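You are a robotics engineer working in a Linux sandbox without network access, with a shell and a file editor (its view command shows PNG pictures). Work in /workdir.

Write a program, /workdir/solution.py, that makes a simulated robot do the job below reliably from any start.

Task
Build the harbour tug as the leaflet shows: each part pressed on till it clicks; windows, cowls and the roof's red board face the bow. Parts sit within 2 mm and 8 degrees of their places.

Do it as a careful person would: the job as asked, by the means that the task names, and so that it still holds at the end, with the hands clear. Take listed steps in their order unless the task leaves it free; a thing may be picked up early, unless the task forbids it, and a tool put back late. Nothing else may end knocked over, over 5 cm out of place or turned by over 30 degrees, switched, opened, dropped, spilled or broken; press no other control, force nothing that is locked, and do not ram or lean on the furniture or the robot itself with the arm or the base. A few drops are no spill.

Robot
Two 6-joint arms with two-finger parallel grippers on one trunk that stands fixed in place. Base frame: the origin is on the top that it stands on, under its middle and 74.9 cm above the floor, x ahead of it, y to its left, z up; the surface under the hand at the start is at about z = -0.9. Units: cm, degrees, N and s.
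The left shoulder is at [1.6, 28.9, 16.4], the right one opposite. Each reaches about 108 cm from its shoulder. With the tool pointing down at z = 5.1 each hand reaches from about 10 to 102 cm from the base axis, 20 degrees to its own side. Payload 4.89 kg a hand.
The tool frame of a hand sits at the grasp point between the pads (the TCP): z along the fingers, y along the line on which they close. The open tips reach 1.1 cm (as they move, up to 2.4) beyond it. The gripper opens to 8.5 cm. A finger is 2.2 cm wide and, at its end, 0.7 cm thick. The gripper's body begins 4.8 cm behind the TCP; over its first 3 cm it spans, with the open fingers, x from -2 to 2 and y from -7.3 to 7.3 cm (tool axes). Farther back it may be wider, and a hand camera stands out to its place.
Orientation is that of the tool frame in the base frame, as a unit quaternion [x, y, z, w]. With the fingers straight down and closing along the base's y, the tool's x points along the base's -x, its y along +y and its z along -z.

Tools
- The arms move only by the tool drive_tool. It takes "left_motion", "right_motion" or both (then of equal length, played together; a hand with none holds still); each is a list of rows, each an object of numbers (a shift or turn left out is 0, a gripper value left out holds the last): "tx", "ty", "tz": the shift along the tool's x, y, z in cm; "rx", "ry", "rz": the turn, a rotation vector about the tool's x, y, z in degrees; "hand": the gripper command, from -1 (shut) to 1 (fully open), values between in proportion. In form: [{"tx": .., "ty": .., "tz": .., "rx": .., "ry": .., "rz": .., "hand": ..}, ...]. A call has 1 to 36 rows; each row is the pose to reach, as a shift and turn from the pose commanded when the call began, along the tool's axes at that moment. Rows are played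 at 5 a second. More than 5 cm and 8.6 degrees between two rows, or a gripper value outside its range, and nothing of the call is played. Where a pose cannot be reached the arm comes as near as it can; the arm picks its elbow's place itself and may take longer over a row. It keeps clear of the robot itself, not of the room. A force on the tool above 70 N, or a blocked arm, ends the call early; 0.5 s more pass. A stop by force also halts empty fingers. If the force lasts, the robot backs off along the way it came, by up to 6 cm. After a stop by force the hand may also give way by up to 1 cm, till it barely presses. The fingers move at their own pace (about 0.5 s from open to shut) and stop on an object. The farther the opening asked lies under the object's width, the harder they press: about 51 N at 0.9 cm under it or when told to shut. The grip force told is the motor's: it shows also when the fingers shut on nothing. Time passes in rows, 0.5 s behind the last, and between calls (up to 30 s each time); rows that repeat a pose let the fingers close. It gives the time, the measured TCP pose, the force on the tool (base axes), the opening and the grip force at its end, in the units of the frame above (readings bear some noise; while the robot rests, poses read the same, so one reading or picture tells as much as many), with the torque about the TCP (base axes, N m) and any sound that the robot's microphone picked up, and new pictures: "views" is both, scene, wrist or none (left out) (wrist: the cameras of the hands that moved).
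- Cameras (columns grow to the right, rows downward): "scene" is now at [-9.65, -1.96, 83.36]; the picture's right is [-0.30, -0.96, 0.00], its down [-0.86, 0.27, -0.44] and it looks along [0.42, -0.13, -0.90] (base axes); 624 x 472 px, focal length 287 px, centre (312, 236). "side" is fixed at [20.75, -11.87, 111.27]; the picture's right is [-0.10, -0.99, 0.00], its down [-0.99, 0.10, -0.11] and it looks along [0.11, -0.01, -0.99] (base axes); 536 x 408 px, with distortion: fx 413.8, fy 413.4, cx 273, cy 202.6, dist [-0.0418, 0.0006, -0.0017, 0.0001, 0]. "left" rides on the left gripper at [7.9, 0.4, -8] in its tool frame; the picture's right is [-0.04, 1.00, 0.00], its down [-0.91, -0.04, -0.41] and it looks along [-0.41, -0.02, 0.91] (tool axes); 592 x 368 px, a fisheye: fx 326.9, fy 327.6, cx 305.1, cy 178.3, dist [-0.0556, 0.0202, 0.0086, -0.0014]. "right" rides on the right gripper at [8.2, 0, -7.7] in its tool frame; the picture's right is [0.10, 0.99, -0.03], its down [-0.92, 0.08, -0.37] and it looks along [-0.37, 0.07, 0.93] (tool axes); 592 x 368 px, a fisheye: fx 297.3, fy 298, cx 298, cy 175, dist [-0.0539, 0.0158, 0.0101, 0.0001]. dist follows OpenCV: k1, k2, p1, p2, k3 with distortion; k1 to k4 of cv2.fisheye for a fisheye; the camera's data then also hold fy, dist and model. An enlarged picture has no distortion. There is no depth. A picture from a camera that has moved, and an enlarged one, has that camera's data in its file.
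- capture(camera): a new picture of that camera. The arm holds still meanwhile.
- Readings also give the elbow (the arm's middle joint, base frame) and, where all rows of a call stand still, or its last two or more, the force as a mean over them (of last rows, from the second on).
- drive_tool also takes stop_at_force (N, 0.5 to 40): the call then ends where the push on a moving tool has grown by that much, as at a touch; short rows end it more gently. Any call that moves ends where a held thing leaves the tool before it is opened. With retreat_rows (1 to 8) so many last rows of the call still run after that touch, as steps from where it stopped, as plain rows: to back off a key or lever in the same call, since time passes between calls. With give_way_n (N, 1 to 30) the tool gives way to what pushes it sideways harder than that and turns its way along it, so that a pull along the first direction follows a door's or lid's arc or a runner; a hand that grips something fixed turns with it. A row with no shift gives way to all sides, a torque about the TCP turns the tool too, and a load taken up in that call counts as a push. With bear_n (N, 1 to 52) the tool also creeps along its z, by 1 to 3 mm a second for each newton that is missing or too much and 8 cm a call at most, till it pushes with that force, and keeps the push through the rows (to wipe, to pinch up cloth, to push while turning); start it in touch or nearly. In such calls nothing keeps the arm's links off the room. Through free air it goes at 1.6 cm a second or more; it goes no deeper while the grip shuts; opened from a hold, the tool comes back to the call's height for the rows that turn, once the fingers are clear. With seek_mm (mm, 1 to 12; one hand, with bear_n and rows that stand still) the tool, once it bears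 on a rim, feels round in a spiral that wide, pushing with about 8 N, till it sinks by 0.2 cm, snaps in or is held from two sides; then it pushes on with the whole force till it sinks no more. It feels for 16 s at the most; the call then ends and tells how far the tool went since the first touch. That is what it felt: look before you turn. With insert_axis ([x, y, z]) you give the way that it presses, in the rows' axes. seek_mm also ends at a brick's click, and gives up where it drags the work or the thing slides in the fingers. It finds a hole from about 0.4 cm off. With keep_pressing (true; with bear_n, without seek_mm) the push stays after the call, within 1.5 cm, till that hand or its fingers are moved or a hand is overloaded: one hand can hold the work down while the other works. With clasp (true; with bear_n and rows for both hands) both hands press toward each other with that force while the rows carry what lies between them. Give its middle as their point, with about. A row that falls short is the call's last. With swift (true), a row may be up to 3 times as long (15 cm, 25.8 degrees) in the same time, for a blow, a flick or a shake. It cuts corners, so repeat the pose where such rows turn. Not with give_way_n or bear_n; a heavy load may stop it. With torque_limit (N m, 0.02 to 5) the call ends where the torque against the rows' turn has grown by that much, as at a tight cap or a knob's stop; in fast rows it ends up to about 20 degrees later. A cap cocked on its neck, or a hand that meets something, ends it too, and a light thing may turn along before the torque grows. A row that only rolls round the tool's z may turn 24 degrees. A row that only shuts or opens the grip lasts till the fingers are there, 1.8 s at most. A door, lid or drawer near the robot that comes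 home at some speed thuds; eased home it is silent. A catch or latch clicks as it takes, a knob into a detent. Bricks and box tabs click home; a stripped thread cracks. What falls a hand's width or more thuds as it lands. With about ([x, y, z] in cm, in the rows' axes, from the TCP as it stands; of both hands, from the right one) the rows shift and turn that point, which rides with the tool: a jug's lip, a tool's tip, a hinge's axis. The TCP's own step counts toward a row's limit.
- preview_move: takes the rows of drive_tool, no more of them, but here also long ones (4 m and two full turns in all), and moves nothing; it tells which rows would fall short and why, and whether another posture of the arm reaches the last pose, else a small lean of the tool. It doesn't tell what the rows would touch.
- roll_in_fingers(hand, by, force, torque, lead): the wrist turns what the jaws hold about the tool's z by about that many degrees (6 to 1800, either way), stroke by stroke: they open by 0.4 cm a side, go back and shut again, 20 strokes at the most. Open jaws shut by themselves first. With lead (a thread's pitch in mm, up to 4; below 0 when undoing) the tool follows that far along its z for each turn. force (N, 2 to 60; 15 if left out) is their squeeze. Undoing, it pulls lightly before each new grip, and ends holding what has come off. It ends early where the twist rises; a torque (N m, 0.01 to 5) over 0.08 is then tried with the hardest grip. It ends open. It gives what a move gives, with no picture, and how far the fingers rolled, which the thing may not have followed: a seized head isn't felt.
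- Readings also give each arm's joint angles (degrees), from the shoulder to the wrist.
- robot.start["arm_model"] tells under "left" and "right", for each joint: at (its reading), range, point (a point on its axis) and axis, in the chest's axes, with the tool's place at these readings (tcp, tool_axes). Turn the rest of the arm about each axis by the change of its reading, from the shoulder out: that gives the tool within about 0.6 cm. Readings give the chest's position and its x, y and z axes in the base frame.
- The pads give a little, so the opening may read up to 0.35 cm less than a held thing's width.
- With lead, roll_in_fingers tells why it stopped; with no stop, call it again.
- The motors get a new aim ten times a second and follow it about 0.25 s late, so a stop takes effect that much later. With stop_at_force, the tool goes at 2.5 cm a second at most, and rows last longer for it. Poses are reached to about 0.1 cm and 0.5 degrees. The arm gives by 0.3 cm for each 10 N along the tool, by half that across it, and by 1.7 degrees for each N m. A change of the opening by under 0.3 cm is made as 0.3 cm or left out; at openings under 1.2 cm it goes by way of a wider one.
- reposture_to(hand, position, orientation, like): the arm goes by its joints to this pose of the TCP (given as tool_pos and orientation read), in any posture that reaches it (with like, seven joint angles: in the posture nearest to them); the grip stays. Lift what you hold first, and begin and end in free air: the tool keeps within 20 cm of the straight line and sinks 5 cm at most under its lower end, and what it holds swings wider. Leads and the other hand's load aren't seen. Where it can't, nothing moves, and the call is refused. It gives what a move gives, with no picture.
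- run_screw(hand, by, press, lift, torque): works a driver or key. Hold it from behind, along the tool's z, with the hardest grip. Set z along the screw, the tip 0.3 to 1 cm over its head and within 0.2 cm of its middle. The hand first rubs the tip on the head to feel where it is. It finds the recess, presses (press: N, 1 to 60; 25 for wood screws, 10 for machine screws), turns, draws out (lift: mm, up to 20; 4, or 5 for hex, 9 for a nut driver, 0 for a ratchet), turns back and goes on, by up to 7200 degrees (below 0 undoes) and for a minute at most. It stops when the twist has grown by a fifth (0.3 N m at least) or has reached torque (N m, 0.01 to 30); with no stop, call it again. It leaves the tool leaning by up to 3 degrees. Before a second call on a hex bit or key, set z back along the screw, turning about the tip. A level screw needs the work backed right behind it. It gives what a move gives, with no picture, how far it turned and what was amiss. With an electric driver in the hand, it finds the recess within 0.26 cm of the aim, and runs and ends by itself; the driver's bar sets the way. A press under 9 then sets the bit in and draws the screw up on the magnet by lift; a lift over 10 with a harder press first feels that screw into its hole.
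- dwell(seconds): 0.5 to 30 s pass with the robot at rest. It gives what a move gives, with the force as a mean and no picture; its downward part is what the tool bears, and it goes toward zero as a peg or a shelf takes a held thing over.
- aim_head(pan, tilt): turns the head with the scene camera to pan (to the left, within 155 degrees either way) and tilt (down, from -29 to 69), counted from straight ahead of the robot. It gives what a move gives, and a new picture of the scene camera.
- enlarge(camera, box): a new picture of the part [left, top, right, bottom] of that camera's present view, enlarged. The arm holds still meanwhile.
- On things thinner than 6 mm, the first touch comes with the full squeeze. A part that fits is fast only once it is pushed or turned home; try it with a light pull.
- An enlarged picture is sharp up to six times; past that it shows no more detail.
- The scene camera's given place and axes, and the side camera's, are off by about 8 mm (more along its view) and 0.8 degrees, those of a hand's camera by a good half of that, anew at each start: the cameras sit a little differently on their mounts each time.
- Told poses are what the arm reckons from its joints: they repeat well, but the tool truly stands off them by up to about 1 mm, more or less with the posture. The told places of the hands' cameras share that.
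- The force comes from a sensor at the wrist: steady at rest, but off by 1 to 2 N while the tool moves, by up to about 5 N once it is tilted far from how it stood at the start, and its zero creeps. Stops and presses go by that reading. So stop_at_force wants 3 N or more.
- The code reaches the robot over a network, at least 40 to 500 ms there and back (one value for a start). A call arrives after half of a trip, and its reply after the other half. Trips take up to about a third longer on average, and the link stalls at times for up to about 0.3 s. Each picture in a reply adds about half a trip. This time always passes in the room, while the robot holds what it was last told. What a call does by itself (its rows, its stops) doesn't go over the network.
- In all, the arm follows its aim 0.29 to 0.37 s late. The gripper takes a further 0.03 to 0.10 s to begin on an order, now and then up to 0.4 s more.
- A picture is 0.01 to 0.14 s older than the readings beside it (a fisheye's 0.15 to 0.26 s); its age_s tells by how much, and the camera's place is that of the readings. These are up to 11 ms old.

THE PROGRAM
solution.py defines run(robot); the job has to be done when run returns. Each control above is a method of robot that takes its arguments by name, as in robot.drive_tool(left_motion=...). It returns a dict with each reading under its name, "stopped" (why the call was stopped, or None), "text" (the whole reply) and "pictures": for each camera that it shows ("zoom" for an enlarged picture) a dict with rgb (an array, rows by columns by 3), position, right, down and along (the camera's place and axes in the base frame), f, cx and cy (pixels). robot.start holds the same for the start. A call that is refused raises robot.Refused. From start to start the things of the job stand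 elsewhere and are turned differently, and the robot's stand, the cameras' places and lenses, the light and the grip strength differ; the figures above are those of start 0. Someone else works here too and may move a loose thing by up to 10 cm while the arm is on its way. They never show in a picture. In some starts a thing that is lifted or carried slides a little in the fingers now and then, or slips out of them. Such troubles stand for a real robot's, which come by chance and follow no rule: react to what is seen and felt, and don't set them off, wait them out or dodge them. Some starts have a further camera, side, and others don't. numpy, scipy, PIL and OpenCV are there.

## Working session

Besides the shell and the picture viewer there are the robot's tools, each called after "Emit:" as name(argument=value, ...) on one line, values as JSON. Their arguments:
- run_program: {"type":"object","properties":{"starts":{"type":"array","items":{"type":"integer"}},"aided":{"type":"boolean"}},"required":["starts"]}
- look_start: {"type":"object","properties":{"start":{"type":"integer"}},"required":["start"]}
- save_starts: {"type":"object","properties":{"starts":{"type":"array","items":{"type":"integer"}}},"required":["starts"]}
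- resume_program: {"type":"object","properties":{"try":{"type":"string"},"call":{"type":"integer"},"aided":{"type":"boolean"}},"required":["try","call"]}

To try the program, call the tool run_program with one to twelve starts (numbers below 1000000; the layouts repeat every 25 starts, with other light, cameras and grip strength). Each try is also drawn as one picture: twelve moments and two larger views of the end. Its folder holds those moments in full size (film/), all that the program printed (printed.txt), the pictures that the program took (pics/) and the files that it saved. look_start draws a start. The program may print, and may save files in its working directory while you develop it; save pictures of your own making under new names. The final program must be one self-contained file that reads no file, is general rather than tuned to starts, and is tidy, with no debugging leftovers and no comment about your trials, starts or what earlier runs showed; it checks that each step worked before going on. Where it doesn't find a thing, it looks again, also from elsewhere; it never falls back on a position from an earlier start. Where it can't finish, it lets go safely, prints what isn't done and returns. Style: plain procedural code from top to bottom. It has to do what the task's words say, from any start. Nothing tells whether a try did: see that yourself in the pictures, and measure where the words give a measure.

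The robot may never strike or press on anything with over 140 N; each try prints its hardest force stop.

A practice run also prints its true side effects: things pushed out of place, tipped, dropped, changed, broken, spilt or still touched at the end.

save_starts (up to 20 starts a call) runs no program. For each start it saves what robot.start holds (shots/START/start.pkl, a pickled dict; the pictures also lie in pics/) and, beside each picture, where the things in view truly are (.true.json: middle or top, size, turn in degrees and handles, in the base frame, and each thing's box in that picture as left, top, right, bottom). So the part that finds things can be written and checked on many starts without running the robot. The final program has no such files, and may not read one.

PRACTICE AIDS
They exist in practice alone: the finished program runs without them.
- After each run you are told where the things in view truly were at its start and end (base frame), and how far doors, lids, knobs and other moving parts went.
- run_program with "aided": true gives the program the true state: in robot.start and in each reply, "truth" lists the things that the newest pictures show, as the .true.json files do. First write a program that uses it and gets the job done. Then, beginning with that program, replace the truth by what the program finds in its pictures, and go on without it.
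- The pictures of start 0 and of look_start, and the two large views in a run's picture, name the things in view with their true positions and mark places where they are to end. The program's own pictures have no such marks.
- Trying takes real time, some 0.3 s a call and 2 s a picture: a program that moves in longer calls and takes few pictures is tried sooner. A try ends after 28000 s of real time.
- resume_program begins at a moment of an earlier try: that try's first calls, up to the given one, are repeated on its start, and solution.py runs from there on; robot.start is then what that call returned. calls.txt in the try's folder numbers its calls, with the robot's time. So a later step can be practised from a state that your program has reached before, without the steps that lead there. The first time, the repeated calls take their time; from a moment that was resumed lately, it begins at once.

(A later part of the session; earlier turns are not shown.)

```bash
cd /workdir && grep -n -B25 -A10 "TROUBLE" runs/038_start129/out.txt | cut -c1-220 | head -150
```

```text
625-   fit sight_boat boat sup 0.63 d [0.   0.19 0.02] r [ 0. -0. -0.]
626- #511 1116.0 travel<look<<genexpr> l 7 [27.7, 14.75, 22.51] F [-0.2, -0.2, -1.2] w 8.52
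627-photo 99 look<<genexpr><track_hull left [26.95 15.8   4.2 ] [23.8  20.98 30.87] [ 30. -21. 124. 102.  91. -31.] cpu 113
628- #513 1119.0 travel<look<<genexpr> l 9 [34.06, -6.16, 20.14] F [1.1, -0.7, 0.2] w 8.52
629-photo 100 look<<genexpr><track_hull left [27.48 -0.19  4.18] [30.53 -5.88 30.68] [45. 25. 78. 76. 89. 16.] cpu 113
630-   fit track_hull boat sup 0.44 d [-0.01 -0.01 -0.  ] r [-0. -0. -0.]
631- #515 1122.0 travel<look<find_hull l 7 [30.29, -6.43, 36.31] F [0.0, -0.2, -2.1] w 8.52
632-photo 101 look<find_hull<track_hull left [32.  0.  4.] [23.73 -5.16 45.23] [52. 13. 71. 72. 97. 24.] cpu 113
633-   fit find_hull part sup 0.71 d [-0.09 -0.05  0.02] r [-0.  -0.  -1.1]
634- #517 1125.7 travel<look<<genexpr> l 9 [34.98, 11.36, 20.11] F [1.2, -1.0, -0.1] w 8.52
635-photo 102 look<<genexpr><track_hull left [26.97 15.91  4.2 ] [32.3  12.45 30.87] [ 29.   7. 101.  80.  91.  -1.] cpu 114
636- #519 1128.4 travel<look<<genexpr> l 7 [34.0, -6.06, 20.27] F [1.1, -0.7, -0.4] w 8.52
637-photo 103 look<<genexpr><track_hull left [27.49 -0.08  4.18] [30.44 -5.72 30.82] [45. 25. 78. 76. 89. 16.] cpu 114
638-   fit track_hull boat sup 0.45 d [-0.02  0.01  0.  ] r [-0.  -0.  -0.1]
639- #521 1131.6 travel<look<find_hull l 7 [30.35, -6.31, 36.33] F [0.1, -0.4, -1.8] w 8.52
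640-photo 104 look<find_hull<track_hull left [32.  0.  4.] [23.84 -5.   45.3 ] [52. 13. 71. 72. 97. 24.] cpu 115
641-   fit find_hull part sup 0.70 d [-0.07 -0.02  0.04] r [-0.   0.  -1.1]
642- #523 1135.2 travel<look<<genexpr> l 9 [35.04, 11.33, 20.07] F [1.5, -0.6, 0.2] w 8.52
643-photo 105 look<<genexpr><track_hull left [26.99 15.94  4.2 ] [32.32 12.48 30.82] [ 28.   7. 101.  81.  91.  -1.] cpu 116
644- #525 1137.9 travel<look<<genexpr> l 7 [34.03, -6.06, 20.23] F [1.3, -0.6, -0.5] w 8.52
645-photo 106 look<<genexpr><track_hull left [27.52 -0.05  4.18] [30.5  -5.72 30.81] [45. 25. 78. 76. 89. 16.] cpu 116
646-   fit track_hull boat sup 0.44 d [-0.04  0.   -0.  ] r [-0.  -0.  -0.1]
647- #527 1140.9 travel<look<find_hull l 7 [30.15, -6.3, 36.28] F [0.2, -0.3, -1.9] w 8.52
648-photo 107 look<find_hull<track_hull left [32.  0.  4.] [23.58 -4.95 45.18] [52. 12. 72. 72. 97. 24.] cpu 116
649-   fit find_hull part sup 0.71 d [-0.1  -0.01  0.04] r [-0.   0.  -1.1]
650:!! TROUBLE track_hull the hull cannot be measured
651- #529 1144.3 travel<look<inspect l 8 [36.1, -0.06, 20.66] F [1.0, -1.0, -0.3] w 8.52
652-photo 108 look<inspect<locate left [27.32  5.69  6.8 ] [33.05 -4.19 30.58] [39. 24. 79. 68. 89. 41.] cpu 117
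653- #531 1147.6 travel<look<inspect l 10 [25.54, 6.82, 24.05] F [-1.0, 0.9, -1.7] w 8.52
654-photo 109 look<inspect<locate left [27.32  5.69  6.8 ] [17.67 10.96 30.81] [ 43. -18. 124. 115.  92.  13.] cpu 117
655-INSPECT deckhouse [27.32  5.69  6.8 ] -> [('deckhouse', array([27.28,  5.67,  6.15]), np.float64(0.8), 0.65)]
656- #533 1151.5 travel<hover_to_press<press_home l 11 [27.3, 6.99, 12.94] F [0.1, 0.4, -0.9] w 0.0
657-PRESSGOAL [27.25  7.05  9.93]
658-photo 110 press_home<fill<build left [27.29  5.88  5.99] [26.69 14.61 21.06] [ 40.  -6. 129. 124.  90. -48.] cpu 118
659-   fit sight_boat boat sup 0.64 d [-0.01  0.04  0.01] r [ 0. -0.  0.]
660- #535 1155.0 approach<press_home<fill l 18 [27.3, 7.01, 10.31] F [-0.4, 0.4, -0.3] w 0.0 stopped in row 12 (left hand): FORCE
--
755- #610 1300.3 approach<press_home<fill l 18 [25.37, 12.35, 13.18] F [-0.4, 0.4, 0.2] w 0.0 stopped in row 15 (left hand): FORCE
756- #611 1301.7 bear_down<press_home<fill l 3 [25.42, 12.38, 13.16] F [-0.6, 0.4, 4.6] w 0.0
757- #612 1303.0 bear_down<push_till_click<press_home l 3 [25.45, 12.34, 13.11] F [-0.4, -0.1, 14.2] w 0.0
758- #613 1304.4 bear_down<push_till_click<press_home l 3 [25.35, 12.41, 13.02] F [-2.4, 1.5, 18.6] w 0.0 heard: snap
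759- #614 1305.8 bear_down<push_till_click<press_home l 3 [25.36, 12.39, 13.05] F [-1.8, 1.3, 5.9] w 0.0
760- #615 1307.8 slide<press_home<fill l 6 [25.31, 12.43, 17.3] F [-0.2, 0.6, -1.1] w 0.0
761-=====SEAT 12 red light call 615 cpu 126
762- #616 1312.0 travel<use<look l 15 [45.12, 43.98, 31.93] F [-0.4, 0.2, -1.5] w 0.0
763- #617 1320.4 travel<look<inspect r 36 [38.96, -3.53, 14.6] F [-0.9, -0.5, -0.7] w 8.52
764- #618 1323.8 travel<look<inspect r 13 [41.04, -34.75, 11.01] F [-0.9, -1.4, -0.8] w 8.52
765-photo 124 look<inspect<locate right [ 38.35 -36.27  -0.05] [ 33.91 -29.59  17.48] [ -0.  -8. 135. 127. 104.  31.] cpu 126
766- #620 1327.6 travel<look<inspect r 13 [46.8, -33.15, 6.99] F [-0.8, -0.5, 0.5] w 8.52
767-photo 125 look<inspect<locate right [ 38.35 -36.27  -0.05] [ 46.53 -36.78  17.32] [ -1.  22. 105.  89.  98. -30.] cpu 127
768-INSPECT red light [ 38.35 -36.27  -0.05] -> [('red light', array([ 38.18, -36.33,  -0.15]), np.float64(0.93), 0.68)]
769-PLAN fit none red light [ 38.18 -36.33  -0.15] [-0.47 -0.88  0.01]
770-PLAN detour red light [ 38.18 -36.33  -0.15] up [-0.47 -0.88  0.01] l 8/8 c2.9 play 1.2 slant 0.0 w 1.32 from [ 38.7  -36.22   1.85] to [ 38.94 -30.09   2.93]
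771- #622 1338.7 travel<use<take_hold r 36 [39.47, -12.23, 28.73] F [-0.2, -0.8, 0.0] w 8.52
772- #623 1341.5 travel<use<take_hold r 10 [23.98, -36.03, 31.94] F [0.1, -0.7, -0.7] w 8.52
773- #625 1350.1 travel<take_hold<pick_up l 36 [40.15, -35.46, 6.72] F [-0.1, 0.7, 0.1] w 2.48
774- #626 1351.3 travel<take_hold<pick_up l 2 [38.73, -36.23, 6.29] F [0.4, 0.8, 0.0] w 2.48
775-photo 126 take_hold<pick_up<relay left [ 38.18 -36.33  -0.15] [ 32.6  -37.89  15.43] [56. 58. 44. 99. 82. 68.] cpu 130
776-   fit take_hold part sup 0.93 d [-0.04 -0.15  0.04] r [-0.   0.3  0.5]
777- #628 1355.7 approach<take_hold<pick_up l 16 [38.74, -36.31, 1.87] F [0.4, 0.5, 0.1] w 2.48
778- #629 1357.1 take_hold<pick_up<relay l 2 [38.74, -36.32, 1.88] F [0.6, 0.3, 0.5] w 1.4
779- #630 1359.4 slide<pick_up<relay l 9 [38.66, -36.38, 6.38] F [0.3, 0.0, -0.6] w 0.0 stopped in row 9 (left hand): the held thing left the tool; the commanded pose is now the measured one
780:!! TROUBLE drive the red light slipped out of the fingers
781- #631 1360.8 slide<recover<fill l 3 [38.64, -36.37, 8.38] F [0.7, 0.5, -0.2] w 0.0
782- #633 1367.7 travel<use<look l 28 [44.94, 43.97, 32.04] F [-0.2, 0.1, -0.7] w 0.0
783- #634 1376.0 travel<look<scan r 36 [42.85, -33.61, 28.74] F [0.0, -0.7, -0.7] w 8.52
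784- #635 1377.0 travel<look<scan r 1 [42.87, -33.56, 28.71] F [-0.1, -0.4, -0.8] w 8.52
785-photo 127 look<scan<recover right [ 38.66 -36.38   0.  ] [ 38.18 -37.28  37.83] [ -3. -10. 106.  84.  97. -32.] cpu 131
786-SCAN [ 38.66 -36.38   0.  ] [('green', 52, -26, 65), ('red l', 34, -38, 53)] HINTS []
787- #637 1380.5 travel<look<inspect r 8 [40.96, -32.66, 7.79] F [-1.1, -0.9, 0.8] w 8.52
788-photo 128 look<inspect<locate right [ 34.43 -37.55  -0.15] [ 42.96 -38.05  17.12] [  2.  13. 116.  96. 102. -58.] cpu 132
789- #639 1383.7 travel<look<inspect r 10 [34.49, -34.49, 10.85] F [-0.3, -1.3, -1.1] w 8.52
790-photo 129 look<inspect<locate right [ 34.43 -37.55  -0.15] [ 26.4  -38.13  17.25] [ -7. -29. 152. 136.  96. -36.] cpu 132
```

```bash
cd /workdir && sed -n 590,630p runs/038_start129/out.txt | cut -c1-220; echo ------; grep -n -B40 -A6 "cannot be measured" runs/038_start146/out.txt | cut -c1-200 | head -90; cat vw.py
```

```text
TOUCH 0.6 [-0.01 -0.05] [27.31  5.73]
 #483 1076.5 touch_down<set_on_peg<fill l 4 [27.3, 5.71, 7.77] F [-1.0, -2.9, -1.8] w 5.48
 #484 1077.7 touch_down<set_on_peg<fill l 14 [27.3, 5.73, 7.73] F [-1.6, -3.2, -2.5] w 5.48 stopped in row 2 (left hand): FORCE
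 #485 1079.0 bear_down<touch_down<set_on_peg l 3 [27.33, 5.75, 7.5] F [-0.9, -5.5, 1.0] w 5.48
 #486 1080.4 bear_down<touch_down<set_on_peg l 3 [27.33, 5.76, 7.5] F [-2.1, -4.7, 2.5] w 5.48
 #487 1081.8 bear_down<touch_down<set_on_peg l 3 [27.33, 5.76, 7.5] F [-1.4, -6.0, -0.2] w 5.48
TOUCH 0.57 [ 0.02 -0.05] [27.31  5.81]
 #488 1083.4 touch_down<set_on_peg<fill l 4 [27.31, 5.81, 7.69] F [0.0, -8.8, -5.2] w 5.48
 #489 1084.6 touch_down<set_on_peg<fill l 14 [27.26, 5.95, 7.81] F [-0.1, 0.0, -2.4] w 5.48 stopped in row 2 (left hand): FORCE
 #490 1086.0 bear_down<touch_down<set_on_peg l 3 [27.26, 5.95, 7.63] F [0.3, -3.3, -0.5] w 5.48
 #491 1087.4 bear_down<touch_down<set_on_peg l 3 [27.27, 5.97, 7.59] F [-0.4, -5.8, -0.4] w 5.48
TOUCH 0.7 [-0.02  0.07] [27.28  5.88]
 #492 1089.0 touch_down<set_on_peg<fill l 4 [27.23, 5.93, 7.67] F [2.3, -2.0, -3.2] w 5.48
 #493 1090.6 touch_down<set_on_peg<fill l 14 [27.21, 5.85, 7.82] F [0.3, 0.9, -1.8] w 5.48 stopped in row 4 (left hand): FORCE
 #494 1092.0 bear_down<touch_down<set_on_peg l 3 [27.26, 5.87, 7.76] F [2.5, 1.2, -0.3] w 5.48
 #495 1093.3 bear_down<touch_down<set_on_peg l 3 [27.25, 5.86, 7.74] F [3.7, 2.4, 1.0] w 5.48
 #496 1094.7 bear_down<touch_down<set_on_peg l 3 [27.25, 5.86, 7.73] F [3.5, 2.6, 1.5] w 5.48
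TOUCH 0.81 [0.04 0.06] [27.21  5.8 ]
 #497 1096.3 touch_down<set_on_peg<fill l 4 [27.25, 5.84, 7.8] F [0.9, 3.9, -0.6] w 5.48
 #498 1097.5 touch_down<set_on_peg<fill l 14 [27.28, 5.8, 7.82] F [-1.7, 3.9, -0.3] w 5.48 stopped in row 3 (left hand): FORCE
 #499 1098.9 bear_down<touch_down<set_on_peg l 3 [27.27, 5.78, 7.79] F [-2.2, 4.7, 2.9] w 5.48
 #500 1100.3 bear_down<touch_down<set_on_peg l 3 [27.27, 5.78, 7.79] F [-1.5, 4.3, 0.2] w 5.48
TOUCH 0.86 [-0.11 -0.03] [27.38  5.81]
 #501 1101.8 touch_down<set_on_peg<fill l 4 [27.42, 5.74, 7.96] F [-0.5, 0.8, -0.6] w 5.48
 #502 1103.1 touch_down<set_on_peg<fill l 14 [27.31, 5.7, 7.88] F [-1.2, 1.1, -0.9] w 5.48 stopped in row 3 (left hand): FORCE
 #503 1104.5 bear_down<touch_down<set_on_peg l 3 [27.31, 5.66, 7.85] F [-2.0, 0.2, 3.9] w 5.48
 #504 1105.8 bear_down<touch_down<set_on_peg l 3 [27.32, 5.74, 7.87] F [-2.3, -0.2, 0.9] w 5.48
TOUCH 0.92 [-0.02 -0.1 ] [27.33  5.76]
 #505 1107.0 let_go<fill<build l 1 [27.32, 5.75, 7.87] F [-0.4, 0.9, -0.3] w 6.08
 #506 1109.2 slide<let_go<fill l 7 [27.31, 5.76, 11.16] F [0.0, 0.3, -1.4] w 6.08
 #507 1110.7 travel<travel<hover_to_press l 3 [27.26, 6.81, 12.95] F [-0.1, -0.1, -1.3] w 6.08
 #508 1112.0 travel<hover_to_press<press_home l 1 [27.25, 6.81, 12.94] F [-0.1, -0.1, -1.3] w 0.0
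 #509 1113.2 travel<travel<hover_to_press l 2 [27.22, 6.92, 12.94] F [0.1, -0.1, -0.8] w 0.0
PRESSGOAL [27.24  6.9   9.93]
photo 98 press_home<fill<build left [27.28  5.73  5.99] [26.59 14.51 21.09] [ 40.  -5. 129. 123.  90. -48.] cpu 112
   fit sight_boat boat sup 0.63 d [0.   0.19 0.02] r [ 0. -0. -0.]
 #511 1116.0 travel<look<<genexpr> l 7 [27.7, 14.75, 22.51] F [-0.2, -0.2, -1.2] w 8.52
photo 99 look<<genexpr><track_hull left [26.95 15.8   4.2 ] [23.8  20.98 30.87] [ 30. -21. 124. 102.  91. -31.] cpu 113
 #513 1119.0 travel<look<<genexpr> l 9 [34.06, -6.16, 20.14] F [1.1, -0.7, 0.2] w 8.52
photo 100 look<<genexpr><track_hull left [27.48 -0.19  4.18] [30.53 -5.88 30.68] [45. 25. 78. 76. 89. 16.] cpu 113
   fit track_hull boat sup 0.44 d [-0.01 -0.01 -0.  ] r [-0. -0. -0.]
------
531-   fit check_grip part sup 0.86 d [-0.    0.04 -0.01] r [0.1 0.  0.1]
532-   fit sight_boat boat sup 0.65 d [ 0.1   0.13 -0.01] r [-0.   0.  -0.1]
533-GOAL [30.59  4.07  6.34]
534- #417 949.5 touch_down<set_on_peg<fill l 11 [30.61, 4.04, 7.3] F [1.2, 0.1, -1.3] w 5.21
535- #418 952.7 touch_down<set_on_peg<fill l 14 [30.59, 4.05, 6.42] F [0.3, -1.1, 0.1] w 5.21 stopped in row 12 (left hand): FORCE
536- #419 954.1 bear_down<touch_down<set_on_peg l 3 [30.59, 4.05, 6.41] F [0.2, -0.5, 2.5] w 5.21
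537- #420 955.6 bear_down<touch_down<set_on_peg l 3 [30.59, 4.05, 6.42] F [0.5, -0.9, 0.3] w 5.21
538-TOUCH 0.07 [-0.   -0.02] [30.59  4.07]
539- #421 956.8 let_go<fill<build l 1 [30.59, 4.05, 6.42] F [0.5, -0.9, -0.1] w 5.76
540- #422 959.1 slide<let_go<fill l 7 [30.59, 4.09, 9.62] F [0.3, 0.4, -0.5] w 5.81
541- #423 960.6 travel<travel<hover_to_press l 3 [30.51, 5.0, 12.27] F [0.8, 0.3, -0.1] w 5.76
542- #424 962.0 travel<hover_to_press<press_home l 1 [30.52, 5.01, 12.26] F [0.9, 0.2, -0.1] w 0.0
543- #425 963.3 travel<travel<hover_to_press l 2 [30.53, 5.02, 12.26] F [0.8, -0.6, -0.4] w 0.0
544-PRESSGOAL [30.53  5.01  9.25]
545-photo 95 press_home<fill<build left [30.48  3.9   5.41] [31.71 13.28 20.68] [ 39.   0. 125. 125.  90. -53.] cpu 111
546-   fit sight_boat boat sup 0.68 d [ 0.11  0.11 -0.  ] r [ 0.  0. -0.]
547- #427 965.9 travel<look<<genexpr> l 6 [30.07, 12.7, 22.05] F [1.4, -0.8, -0.8] w 8.52
548-photo 96 look<<genexpr><track_hull left [30.75 13.85  3.68] [30.95 20.68 30.78] [ 31. -16. 122. 105.  92. -59.] cpu 111
549- #429 968.6 travel<look<<genexpr> l 7 [29.22, -2.86, 21.95] F [1.8, 0.7, -0.6] w 8.52
550-photo 97 look<<genexpr><track_hull left [30.31 -2.14  3.7 ] [33.92  3.63 30.72] [ 48.   3. 106. 108.  92. -72.] cpu 111
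551-   fit track_hull boat sup 0.48 d [ 0.03 -0.01  0.  ] r [-0.  -0.   0.1]
552- #431 971.7 travel<look<find_hull l 7 [28.81, 3.18, 36.83] F [1.6, 0.0, -0.8] w 8.52
553-photo 98 look<find_hull<track_hull left [32.  0.  4.] [32.5   9.96 45.84] [ 45. -10.  98.  92.  95. -74.] cpu 112
554-   fit find_hull part sup 0.70 d [-0.1   0.1  -0.66] r [-0.   0.  -1.5]
555- #433 975.0 travel<look<<genexpr> l 7 [33.71, 10.66, 21.48] F [0.8, -0.3, -0.9] w 8.52
556-photo 99 look<<genexpr><track_hull left [30.82 13.85  3.68] [36.5  17.55 30.73] [ 31.  -2. 109.  93.  92. -60.] cpu 112
557- #435 977.7 travel<look<<genexpr> l 7 [31.8, -3.96, 22.04] F [0.6, 0.8, -1.1] w 8.52
558-photo 100 look<<genexpr><track_hull left [30.39 -2.15  3.7 ] [33.75  3.74 30.85] [ 45.   8.  98.  99.  88. -46.] cpu 113
559-   fit track_hull boat sup 0.49 d [0. 0. 0.] r [0. 0. 0.]
560- #437 980.8 travel<look<find_hull l 7 [31.28, 2.26, 36.95] F [1.5, -0.1, -0.6] w 8.52
561-photo 101 look<find_hull<track_hull left [32.  0.  4.] [32.14 10.23 45.67] [ 42.  -4.  91.  85.  92. -48.] cpu 113
562-   fit find_hull part sup 0.68 d [-0.13  0.14 -0.61] r [ 0.   0.  -1.5]
563- #439 984.3 travel<look<<genexpr> l 8 [36.32, 10.99, 20.98] F [1.0, 0.0, -1.2] w 8.52
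564-photo 102 look<<genexpr><track_hull left [30.79 13.89  3.68] [36.19 17.62 30.83] [ 26.   3. 104.  88.  88. -36.] cpu 114
565- #441 987.1 travel<look<<genexpr> l 7 [33.24, -5.38, 21.6] F [0.6, 0.5, -1.3] w 8.52
566-photo 103 look<<genexpr><track_hull left [30.35 -2.11  3.7 ] [36.04  1.53 30.84] [ 45.  15.  90.  91.  88. -46.] cpu 114
567-   fit track_hull boat sup 0.45 d [-0.01 -0.01  0.01] r [-0. -0. -0.]
568- #443 990.2 travel<look<find_hull l 7 [35.07, 1.19, 36.81] F [0.6, 0.7, -0.1] w 8.52
569-photo 104 look<find_hull<track_hull left [32.  0.  4.] [37.    8.87 45.64] [ 39.   3.  82.  78.  89. -52.] cpu 115
570-   fit find_hull part sup 0.68 d [-0.19  0.13 -0.61] r [-0.   0.  -1.5]
571:!! TROUBLE track_hull the hull cannot be measured
572- #445 993.5 travel<look<inspect l 7 [36.79, -1.27, 20.32] F [1.1, 0.8, -0.7] w 8.52
573-photo 105 look<inspect<locate left [30.58  4.02  5.33] [41.9   4.56 29.29] [ 38.  22.  82.  75.  87. -55.] cpu 116
574- #447 996.8 travel<look<inspect l 10 [26.42, 2.85, 21.8] F [1.6, -0.7, -0.6] w 8.52
575-photo 106 look<inspect<locate left [30.58  4.02  5.33] [20.9  10.31 29.18] [ 51.  -9. 121. 120. 101.  -8.] cpu 116
576-INSPECT deckhouse [30.58  4.02  5.33] -> [('deckhouse', array([30.53,  3.97,  5.25]), np.float64(0.75), 0.53)]
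577- #449 1000.2 travel<hover_to_press<press_home l 8 [30.64, 5.01, 12.23] F [0.7, -0.1, -0.9] w 0.0
from lib import *
from PIL import Image
# usage: vw.py run size n[,n...] [raw]
V=loadrun(sys.argv[1]); build_kit(); sz=int(sys.argv[2]); ims=[]; last=None
for n in eval(sys.argv[3]):
    v=V[n]; k=sz/len(v.rgb); im=cv2.resize(v.rgb,(sz,sz),interpolation=cv2.INTER_AREA)
    if v.filled!=last:
        for i,s in enumerate(world.seats): s.filled=i<v.filled
        model_boat(); last=v.filled
    world.held=v.held and Record(**v.held); done=set()
    for c,what,T,U,s in getattr(v,'fits',[])*(len(sys.argv)<5):
        if what is None or what in done: continue
        done.add(what); m=world.peg_model if what=='boat' else world.kit[what]
        if c=='check_grip': U=v.tool@U
        t=trace(m,U,v,.1,hand_cover(v)+[(world.body_model,U)] if what=='boat' else hand_cover(v)[:1],most=1500)
        if t:
            for a in ((t.at+.5)*k-.5).round().astype(int):
                if 0<=a.min() and a.max()<sz: im[a[1],a[0]]=(0,255,255) if what=='boat' else (255,0,255)
    cv2.putText(im,str(n),(3,14),0,.5,(255,255,0)); ims.append(im)
c=max(1,1280//sz); c=min(c,len(ims)); ims+=[0*ims[0]]*(-len(ims)%c)
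Image.fromarray(np.vstack([np.hstack(ims[i:i+c]) for i in range(0,len(ims),c)])).save('pics/a.png')
print([(n,V[n].tag,V[n].hull[:3,3].round(2).tolist()) for n in eval(sys.argv[3])])
```

```bash
cd /workdir && cat src/n_work.py
```

```text
# ---------------------------------------------------------------- handling the parts

ON_PEG = .38
PRESS_FORCES = (15, 20, 25, 30, 35, 41, 51)
PRESS_ASIDE = {'deckhouse': -1.18, 'cowl': -.9}
PROBES = np.array(list(product(np.linspace(-.5, .5, 41), np.linspace(-.35, .35, 29), [0])))


def approach(hand, goal, slow):
    """Moves straight to a pose, the last stretch slowly, and tells whether nothing was touched on the way."""
    way = tool(hand)[:3, 3] - goal[:3, 3]
    near = shift(min(slow, norm(way)) * unit(way)) @ goal
    return drive(hand, [*line(tool(hand), near, .45), *line(near, goal, .12), goal], stop_at_force=4)


def bear_down(hand, newtons, anchor):
    """Pushes straight down with a force. Under load the arm gives outward; this keeps the tool over an anchor pose."""
    outward = unit((anchor[:3, 3] - (BASE_X, SIDE[hand] * BASE_Y, 0)) * (1, 1, 0))
    give = .0052 * spot(turn(Z, SIDE[hand] * 16), outward)
    for _ in range(3):
        back = .7 * (anchor - tool(hand))[:3, 3] * (1, 1, 0) - give * (newtons - force(hand)[2])
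        drive(hand, shift(np.outer((.5, 1, 1), back)) @ tool(hand), bear_n=float(np.clip(newtons, 1, 52)),
              insert_axis=(-tool(hand)[2, :3]).tolist())
        if force(hand)[2] > .85 * newtons - 1.5:
            break


def sight_boat(view, cover):
    """The hull's pose as a close picture shows it, and the support for it."""
    return fit_edges(world.peg_model, world.hull, [view], (.12, .12, .04, 1e-4, 1e-4, .003), (.35, .13),
                     hand_cover(view) + cover + [(world.body_model, world.hull)])


def loose_part(kind, T):
    return Record(kind=kind, pose=T, middle=spot(T, world.kit[kind].middle), belief=1, merit=0, checked=False)


def let_go(slant=1):
    """Opens the fingers a little, unless they are empty, and draws back. The part is then loose where it was held."""
    held, T = world.held, tool(world.held.hand)
    part = loose_part(held.kind, T @ held.pose)
    world.held = None
    world.loose.append(part)
    if opening(held.hand) > EMPTY:
        drive(held.hand, [T], min(max(held.width, opening(held.hand)), opening(held.hand) + .2) + RELEASE_PLAY)
    slide(held.hand, backed(T, slant, held.depth), .6)
    return part


def take_hold(part, plan):
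    """Takes a last look at a part from just above, and grasps it. Gives the tool's pose there, and that from which it came."""
    hand, model = plan.hand, world.kit[part.kind]
    height = plan.depth if plan.slant else HOVER
    use(hand)
    travel(hand, joints_for(hand, backed(plan.source @ plan.grasp, plan.slant, height)), plan.width + plan.play)
    view = photograph(hand, part.middle, model.radius + 1)
    seen, support = fit_edges(model, part.pose, [view], (.15, .15, .04, .01, .01, .03), (.4, .2, .12),
                              hand_cover(view) + boat_cover() + box_cover(PLATES))
    if 0 < support < .42 or apart(spot(seen, model.middle), part.middle) > .6:
        raise Trouble(f'the {part.kind} is no longer where it was')
    source = seen @ inv(part.pose) @ plan.source
    goal = source @ plan.grasp
    has_touched = not approach(hand, goal, .8)
    if not is_at(hand, goal, .27):
        slide(hand, backed(goal, plan.slant, height))
        raise Trouble(f'something is in the way of grasping the {part.kind}')
    if has_touched:
        slide(hand, shift(.1 * Z) @ tool(hand))
    drive(hand, [tool(hand)] * 2, 0)
    off = (inv(tool(hand)) @ goal)[:3, 3] * (1, 0, 1)
    world.held = Record(hand=hand, kind=part.kind, pose=shift(off) @ inv(plan.grasp), width=plan.width,
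                        depth=plan.depth, source=source)
    forget(part)
    if not EMPTY < opening(hand) < plan.width + .9:
        let_go(plan.slant)
        raise Trouble(f'the fingers did not close on the {part.kind}')
    return goal, backed(goal, plan.slant, height)


def pick_up(part, plan, is_seated=False):
    """Grasps a part and lifts it; off its seat, only with a light pull."""
    hand = plan.hand
    world.tried += [(hand, plan.source @ plan.grasp), (hand, plan.target @ plan.grasp)]
    goal, above = take_hold(part, plan)
    if is_seated and not any(slide(hand, shift(Z) @ goal, .08, stop_at_force=3) for _ in range(2)):
        slide(hand, goal, .1)
        let_go()
        raise Fast(f'the {part.kind} holds on its peg')
    if not slide(hand, above, .6):
        raise Trouble(f'the {part.kind} could not be lifted')


def carry_to(places):
    """Takes the held part to just above that one of the places where it can best be let go, and gives that place."""
    held = world.held
    grasp = Record(pose=inv(held.pose), width=held.width, depth=held.depth)
    costs = stance_costs(held.hand, held.kind, shift(.15 * Z) @ places, grasp, RELEASE_PLAY, [0, 1], obstacles())
    if not np.isfinite(costs.min()):
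        raise NoWay(f'the {held.kind} cannot be set down there as it is held')
    place = places[costs.argmin()]
    travel(held.hand, joints_for(held.hand, shift(HOVER * Z) @ place @ grasp.pose))
    return place


def lay_down(place):
    """Lowers the held part until something touches, and lets it go."""
    hand, goal = world.held.hand, place @ inv(world.held.pose)
    travel(hand, joints_for(hand, shift(HOVER * Z) @ goal))
    corners = carry(place, world.kit[world.held.kind].corners)
    drop = (corners[:, 2] - floor_height(corners)).min()
    approach(hand, shift(-(drop + .2) * Z) @ goal, 1.2)
    slide(hand, shift(.08 * Z) @ tool(hand))
    let_go()


def check_grip(view):
    """Corrects where the held part is believed to sit between the fingers."""
    held, model = world.held, world.kit[world.held.kind]
    own = Record(**{**vars(view), 'pose': inv(view.tool) @ view.pose})
    fingers = box_cover(finger_boxes(view.opening, view.opening))
    kept, support = fit_edges(model, held.pose, [own], (.05, .02, .05, .01, .02, .01), (.2, .1), fingers)
    slid, slid_support = fit_edges(model, held.pose, [own], (.4, .02, .4, .01, .15, .01), (.9, .5, .2, .1), fingers)
    if abs(opening(held.hand) + .1 - held.width) > .25 or max(support, slid_support) < .4:
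        raise Trouble(f'the {held.kind} does not sit well between the fingers')
    if slid_support > max(support + .15, .55):
        held.pose = slid
    else:
        middle = spot(held.pose, model.middle)
        across = unit(np.cross(Y, middle - own.pose[:3, 3]))
        held.pose = shift(across * (across @ (spot(kept, model.middle) - middle))) @ held.pose


def aim_at(seat, home):
    """Takes the held part over its seat, looks at both, and gives the pose in which the part is home."""
    hand, radius = world.held.hand, max(world.kit[seat.kind].radius + 3, 7)
    travel(hand, joints_for(hand, shift(HOVER * Z) @ home @ inv(world.held.pose)))
    for has_tracked in (False, True):
        view = photograph(hand, home[:3, 3] + (HOVER / 2 + .5) * Z, radius)
        check_grip(view)
        hull, support = sight_boat(view, [])
        seen = hull @ inv(world.hull) @ home
        is_near = norm((seen - home)[:3, 3]) < .3
        if support > .45 and is_near or has_tracked:
            return seen if support > .6 and is_near else home
        track_hull(hand)
        home = carry_to(seat_poses(seat))


def touch_down(hand, goal, start):
    """Lowers the held part from a height over its goal till it bears, and gives the tool's place there."""
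    over = [shift(height * Z) @ goal for height in np.arange(PEG + .35, start + .01, .45)[::-1]]
    lift = shift(max(over[0][2, 3] - tool(hand)[2, 3], 0) * Z) @ tool(hand)
    if drive(hand, [lift, lift, *over, over[-1]], stop_at_force=8):
        unloaded = force(hand)[2]
        if not drive(hand, shift(np.outer(np.arange(PEG + .35, -.4, -.1), Z)) @ goal, stop_at_force=4):
            bear_down(hand, unloaded + 5, tool(hand))
        place = tool(hand)[:3, 3]
        if force(hand)[2] > unloaded + 2.5:
            bear_down(hand, unloaded + 1.5, tool(hand))
        if place[2] > goal[2, 3] - .3:
            return place
    slide(hand, shift(HOVER * Z) @ goal, .6)
    raise Trouble(f'the peg for the {world.held.kind} is not where it seemed to be')


def next_probe(offsets, misses):
    """The offset that most likely finds the peg, given the misses so far. A lower miss was on the peg's chamfer."""
    odds = 1 / (1 + np.square(PROBES / (.2, .14, 1)).sum(1)) ** 3
    top = np.median(misses[:, 2].tolist() + [PEG + .06])
    for miss in misses:
        near = np.exp(-(apart(offsets, miss) / .11) ** 4)
        odds *= 1.02 - near if miss[2] > top - .06 else .04 + np.exp(-np.square(apart(offsets, miss) / .05 - 2))
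    return offsets[((cdist(offsets, offsets) < .06) @ odds).argmax()]


def set_on_peg(home):
    """Lowers the held part onto its peg. Where it lands on top of the peg, it is lifted and tried a little to the side."""
    hand, goal, tries = world.held.hand, home @ inv(world.held.pose), np.zeros((0, 3))
    closing = unit(goal[:3, 1] * (1, 1, 0))
    offsets = PROBES @ np.array([np.cross(closing, Z), closing, Z])
    while len(tries) < 22:
        place = touch_down(hand, shift(next_probe(offsets, tries)) @ goal, PEG + .35 if len(tries) else HOVER)
        tries = np.vstack([tries, place - goal[:3, 3]])
        lowest = tries[tries[:, 2].argmin()]
        if lowest[2] < max(ON_PEG, min(tries[:, 2].max() - .28, PEG)):
            if lowest[2] < tries[-1, 2]:
                touch_down(hand, shift(lowest * (1, 1, 0)) @ goal, PEG + .35)
            return
    slide(hand, shift(HOVER * Z) @ goal, .6)
    raise Trouble(f'the {world.held.kind} did not go on its peg')


def hover_to_press(seat, first_hand, part):
    """Brings the shut finger tips over the part on a seat. Gives the hand, and its pose when they touch the part at home."""
    model, aside = world.kit[seat.kind], PRESS_ASIDE.get(seat.kind, 0) * world.scale * X
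    top = aside + model.skin[np.abs(model.skin - aside)[:, :2].max(1) < 1, 2].max() * Z
    step = 180 if seat.kind in PRESS_ASIDE else 90 if KIT[seat.kind][2] else 30
    T = world.hull @ seat.pose @ shift(top + tip_reach(0) * Z) @ turn(Z, np.arange(0, 360, step)) @ DOWN
    load, fixed, stances = hand_boxes(0, 0), np.concatenate([obstacles(part), world.hull @ seat.pose @ part_boxes(seat.kind)]), []
    for hand in SIDE:
        gaps = np.min([clearance(hand, joints_for(hand, shift(up * Z) @ T), load, fixed, .4) for up in (.4, 2.5, HOVER)], 0)
        costs = np.abs(joints_for(hand, T) - joints(hand)).max(1) / 100 - 10 * gaps + 2 * (hand != first_hand)
        stances += [(cost, hand, U) for cost, U in zip(costs[gaps > .1], T[gaps > .1])]
    if not stances:
        raise NoWay(f'the {seat.kind} cannot be reached from above')
    _, hand, T = min(stances, key=lambda stance: stance[0])
    use(hand)
    travel(hand, joints_for(hand, shift(3 * Z) @ T), 0)
    return hand, T


def push_till_click(hand, limit):
    """Pushes down harder and harder, up to a limit, till a click is heard. Gives the last force."""
    anchor, clicks = tool(hand), world.clicks
    for newtons in PRESS_FORCES:
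        bear_down(hand, newtons, anchor)
        if world.clicks > clicks or newtons >= limit:
            break
    bear_down(hand, 4, anchor)
    return newtons


def press_home(seat, hand, limit, part=None):
    """Feels whether a part stands on its peg and, if so, presses on it. Gives its height over the seat after that."""
    model = world.kit[seat.kind]
    for has_tracked in (False, True):
        hand, T = hover_to_press(seat, hand, part)
        standing = shift(.15 * Z) @ world.hull @ seat.pose
        view = photograph(hand, spot(standing, model.middle), model.radius + 3)
        hull, support = sight_boat(view, [] if seat.filled else [(model, standing)])
        moved = (hull @ inv(world.hull) @ standing - standing)[:3, 3] * (1, 1, 0)
        if support > .5 and norm(moved) < .15 or has_tracked:
            break
        track_hull(hand)
    if not approach(hand, shift(-.45 * Z) @ T, 1.4):
        bear_down(hand, 4, tool(hand))
        if tool(hand)[2, 3] - T[2, 3] < ON_PEG + .08:
            seat.newtons = push_till_click(hand, limit)
    height = tool(hand)[2, 3] - T[2, 3]
    slide(hand, shift(HOVER * Z) @ T)
    return height


def push_in_grip(seat, limit):
    """Grasps a fitted part and pushes it down."""
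    part, clicks, seat.filled = loose_part(seat.kind, world.hull @ seat.pose), world.clicks, False
    world.loose.append(part)
    try:
        plan = plan_hold(part)
        take_hold(part, plan)
        if world.clicks == clicks:
            push_till_click(plan.hand, limit)
        part = let_go()
    finally:
        forget(part)
        seat.filled = True


def push_again(seat, hand, limit):
    """Pushes on a fitted part itself, since a push through the parts on top of it seldom makes it click."""
    try:
        seat.filled = bool(abs(press_home(seat, hand, limit)) < .35)
    except NoWay:
        push_in_grip(seat, limit)
    model_boat()


def clicks_owed():
    """How many more clicks it takes for all the fitted parts to be fast."""
    return world.pops + sum(seat.filled for seat in world.seats) - world.clicks


def mend(latest, hand):
    """After a fitted part was heard to come loose, pushes on one part after the other till it clicks.

    A push on the latest part can lever loose those under it, so they come first. Each gets about the force that it
    took before; if that does not do, all the force. A part that is gone from its seat has to be fitted anew.
    """
    stack, clicks = [latest], world.clicks
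    while stack[0].base:
        stack.insert(0, stack[0].base)
    others = [seat for seat in world.seats if seat.filled and all(seat is not other for other in stack)]
    for extra, seat in product((5, 50), stack + sorted(others, key=lambda seat: norm(seat.pose - latest.pose))):
        try:
            push_again(seat, hand, seat.newtons + extra)
        except Trouble as trouble:
            print(f'Going on: {trouble}.')
        if world.clicks > clicks or not seat.filled:
            return
    world.missing_clicks += clicks_owed()
    world.clicks += clicks_owed()


def recover():
    """After a mishap, looks for what was dropped, or lays down what is still held."""
    held, dropped, world.dropped = world.held, world.dropped, None
    if dropped:
        T, world.hints = tool(dropped.hand), []
        slide(dropped.hand, shift(2 * Z) @ T)
        scan(T[:3, 3] * (1, 1, 0))
    if not held:
        return
    model = world.kit[held.kind]
    base = np.r_[spot(held.source, model.middle)[:2], carry(held.source, model.corners)[:, 2].min() - 1]
    places = [shift(point) @ turn(Z, yaw) @ shift(-base) @ held.source
              for point in free_spots(held.kind, base, None) for yaw in range(0, 360, 30)]
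    lay_down(carry_to(np.array(places)))


def relay(part, seat):
    """Lays a part down in a better place and way. If need be, the arm beside it makes room for the other one."""
    near = nearer_hand(part.middle)
    plan = plan_detour(part, seat, False) or plan_detour(part, seat, True)
    is_cramped = not plan
    if is_cramped:
        park(near, part.middle)
        plan = plan_detour(part, seat, False) or plan_detour(part, seat, True)
    if plan:
        pick_up(part, plan)
        lay_down(plan.target)
    if is_cramped:
        park(near)
    if not plan:
        world.daring += .7
        raise (Trouble if world.daring < 2.5 else GiveUp)(f'there is no way to grasp the {seat.kind}')


def fill(seat):
    """Fits a part to a seat. One that cannot be taken there in one grasp is first laid down in a better way."""
    presses, clicks, is_in_doubt = 0, world.clicks, False
    world.tried, world.daring = [], 0
    for _ in range(24):
        try:
            recover()
            if is_in_doubt:
                scan(spot(world.hull, seat.pose[:3, 3]))
            part, is_in_doubt = locate(seat), False
            hand, is_seated = nearer_hand(part.middle), is_on_seat(part, seat)
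            if presses > 1 or not is_seated:
                plan, presses = plan_fitting(part, seat), 0
                if not plan:
                    relay(part, seat)
                    continue
                pick_up(part, plan, is_seated)
                clicks = world.clicks
                set_on_peg(aim_at(seat, plan.target))
                part, hand = let_go(), plan.hand
            presses += 1
            height = press_home(seat, hand, 0 if world.clicks > clicks else PRESS_FORCES[-1], part)
            if abs(height) > .35 or world.clicks <= clicks:
                raise Trouble(f'the {seat.kind} has not clicked home')
            forget(part)
            seat.filled = True
            model_boat()
            return hand
        except Fast:
            world.clicks = max(world.clicks, clicks + 1)
        except Trouble as trouble:
            print(f'Trying again: {trouble}.')
            is_in_doubt = world.held is not None
    raise GiveUp(f'the {seat.kind} could not be fitted')


# ---------------------------------------------------------------- the job

def start_up(robot):
    """Finds the hull, from it the bench, and the true places of the cameras. Till then, the arms keep well away from all."""
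    vars(world).update(robot=robot, reading=robot.start, rest={}, trail={hand: [] for hand in SIDE}, daring=0,
                       held=None, dropped=None, loose=[], hints=[], seats=[], clicks=0, pops=0, missing_clicks=0,
                       grey={}, tints=dict(TINTS), scale=.98, hull=shift((32, 0, 4)) @ turn(Z, -90))
    world.mount = {hand: inv(tool(hand)) @ camera_pose(robot.start['pictures'][hand]) for hand in SIDE}
    world.mount_error = {hand: np.eye(4) for hand in SIDE}
    world.room = {'bench': shift((30, 0, 4)) @ bench_boxes(12), 'clutter': box([(0, -70, -2)], [(70, 70, 9)]),
                  'leaflet': leaflet_boxes(np.array([49., 40, 0]), np.array([49., -42, 0]))}
    model_boat()
    draw_back()
    world.hull = find_hull('left')
    place_bench()
    for hand in SIDE:
        park(hand)
    calibrate()
    place_bench()
    build_kit()
    world.seats = list_seats()


def place_bench():
    """Lays out the room around the hull, with ample space for the things that are not yet mapped."""
    bench = world.bench = shift(world.hull[:3, 3]) @ turn(Z, np.degrees(np.arctan(world.hull[1, 1] / world.hull[0, 1])))
    world.room.update(bench=bench @ bench_boxes(0), clutter=bench @ box([(-30, 42, -5)], [(40, 80, 4)]),
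                      leaflet=bench @ leaflet_boxes(np.array([20., 28, -5]), np.array([20., -29, -5])))


def build():
    """Fills the seats in the leaflet's order, and sees to it after each that all the parts are still fast."""
    for _ in range(2 * len(world.seats)):
        seat = next((seat for seat in world.seats if not seat.filled), None)
        if not seat:
            return
        hand = fill(seat)
        for _ in range(6):
            if clicks_owed() > 0:
                mend(seat, hand)
    raise GiveUp('the parts keep coming off')


def run(robot):
    """Builds the tug, and ends with both hands empty and clear of it."""
    try:
        start_up(robot)
        survey(0)
        build()
        if world.missing_clicks + clicks_owed() > 0:
            print('Not finished: all parts are on, but one that came loose has not clicked home again.')
        else:
            print('The tug is built.')
    except (GiveUp, Trouble, robot.Refused) as reason:
        missing = [seat.kind for seat in world.seats if not seat.filled]
        print(f'Not finished: {reason}. Not fitted: {", ".join(missing) or "all parts"}.')
    for step in (recover, lambda: use('left'), lambda: use('right')):
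        try:
            step()
        except (Trouble, robot.Refused) as reason:
            print(f'The hands could not be cleared: {reason}.')
```

```bash
cd /workdir && export OMP_NUM_THREADS=1; rm -f pics/a.png; python vw.py runs/038_start129 420 '[98,99,100,102,103,110]'; grep -n "def obstacles" -A22 src/*.py | cut -c1-200; grep -n "def forget" -A6 src/*.py; grep -n "loose" src/[a-m]_*.py | cut -c1-180
```

```text
[(98, 'press_home<fill<build', [27.21, 7.8, 4.19]), (99, 'look<<genexpr><track_hull', [27.21, 7.8, 4.19]), (100, 'look<<genexpr><track_hull', [27.21, 7.8, 4.19]), (102, 'look<<genexpr><track_hull', [27.23, 7.92, 4.19]), (103, 'look<<genexpr><track_hull', [27.23, 7.92, 4.19]), (110, 'press_home<fill<build', [27.23, 7.95, 4.19])]
src/g_room.py:47:def obstacles(without=None):
src/g_room.py-48-    """Boxes round all that the arms have to keep clear of."""
src/g_room.py-49-    loose = [grown(part.pose @ part_boxes(part.kind), .1) for part in world.loose if part is not without]
src/g_room.py-50-    built = [world.hull @ seat.pose @ part_boxes(seat.kind) for seat in world.seats if seat.filled]
src/g_room.py-51-    return np.concatenate([*world.room.values(), world.hull @ world.hull_boxes, *loose, *built])
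src/g_room.py-52-
src/g_room.py-53-
src/g_room.py-54-def clearance(hand, q, load, fixed, far=2.5):
src/g_room.py-55-    """How far arm, hand and load stay from everything, for each set of joint angles."""
src/g_room.py-56-    gaps = np.full(len(q), -9.)
src/g_room.py-57-    k = np.flatnonzero(np.isfinite(q[:, 0]))
src/g_room.py-58-    if len(k):
src/g_room.py-59-        frames = link_frames(hand, q[k])
src/g_room.py-60-        gaps[k] = box_gaps(frames[:, 4], load, fixed, far)
src/g_room.py-61-        frames, k = frames[gaps[k] > -1], k[gaps[k] > -1]
src/g_room.py-62-    if len(k):
src/g_room.py-63-        own = 3 * (self_gaps(hand, frames, load, far / 3) + world.daring)
src/g_room.py-64-        gaps[k] = np.min([gaps[k], ball_gaps(ball_middles(hand, frames), fixed, far), own], axis=0)
src/g_room.py-65-    return gaps
src/g_room.py-66-
src/g_room.py-67-
src/l_stock.py:5:def forget(part):
src/l_stock.py-6-    world.loose = [other for other in world.loose if other is not part]
src/l_stock.py-7-    world.hints = [other for other in world.hints if other is not part]
src/l_stock.py-8-
src/l_stock.py-9-
src/l_stock.py-10-def is_surplus(part):
src/l_stock.py-11-    """Whether there are enough better sightings of its kind."""
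src/a_geom.py:1:"""Builds the harbour tug from its loose parts, step by step as the leaflet shows.
src/g_room.py:49:    loose = [grown(part.pose @ part_boxes(part.kind), .1) for part in world.loose if part is not without]
src/g_room.py:51:    return np.concatenate([*world.room.values(), world.hull @ world.hull_boxes, *loose, *built])
src/j_colour.py:143:    """Adds to a view, for each colour, how much each pixel speaks for a loose part of that colour."""
src/k_find.py:223:    """The loose parts that the views show near a target, and hints of more: their colours, without their edges.
src/l_stock.py:6:    world.loose = [other for other in world.loose if other is not part]
src/l_stock.py:12:    better = sum(other.kind == part.kind and other.belief > part.belief for other in world.loose)
src/l_stock.py:18:    return any(point_gaps(hint.middle, part.pose @ part_boxes(part.kind)).min() < .8 for part in world.loose if part.belief > .45)
src/l_stock.py:22:    """Brings the list of loose parts up to date around a target. What several views show counts as checked."""
src/l_stock.py:25:    world.loose = [part for part in world.loose if judge(part.kind, part.pose, 1, views).votes > -.25
src/l_stock.py:27:    for part in world.loose:
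src/l_stock.py:34:        rivals = [part for part in world.loose if overlap(part, new)]
src/l_stock.py:36:            world.loose = [part for part in world.loose if not overlap(part, new)] + [new]
src/l_stock.py:37:    world.loose = [part for part in world.loose if part.belief > .33 or not is_surplus(part)]
src/l_stock.py:86:    found = [new for new in world.loose if apart(new.middle, part.middle) < 3 and new.support > least_support]
src/l_stock.py:94:    """A loose part for a seat, just inspected. Where there is none, it looks around, and then over the whole bench."""
src/l_stock.py:99:            known = [part for part in world.loose if part.kind == seat.kind]
src/l_stock.py:100:            parts = (known or [part for part in world.loose if not part.checked and is_surplus(part)]
src/m_grasp.py:122:    """The best way to take a loose part to one of the target poses in one grasp, if there is any.
```

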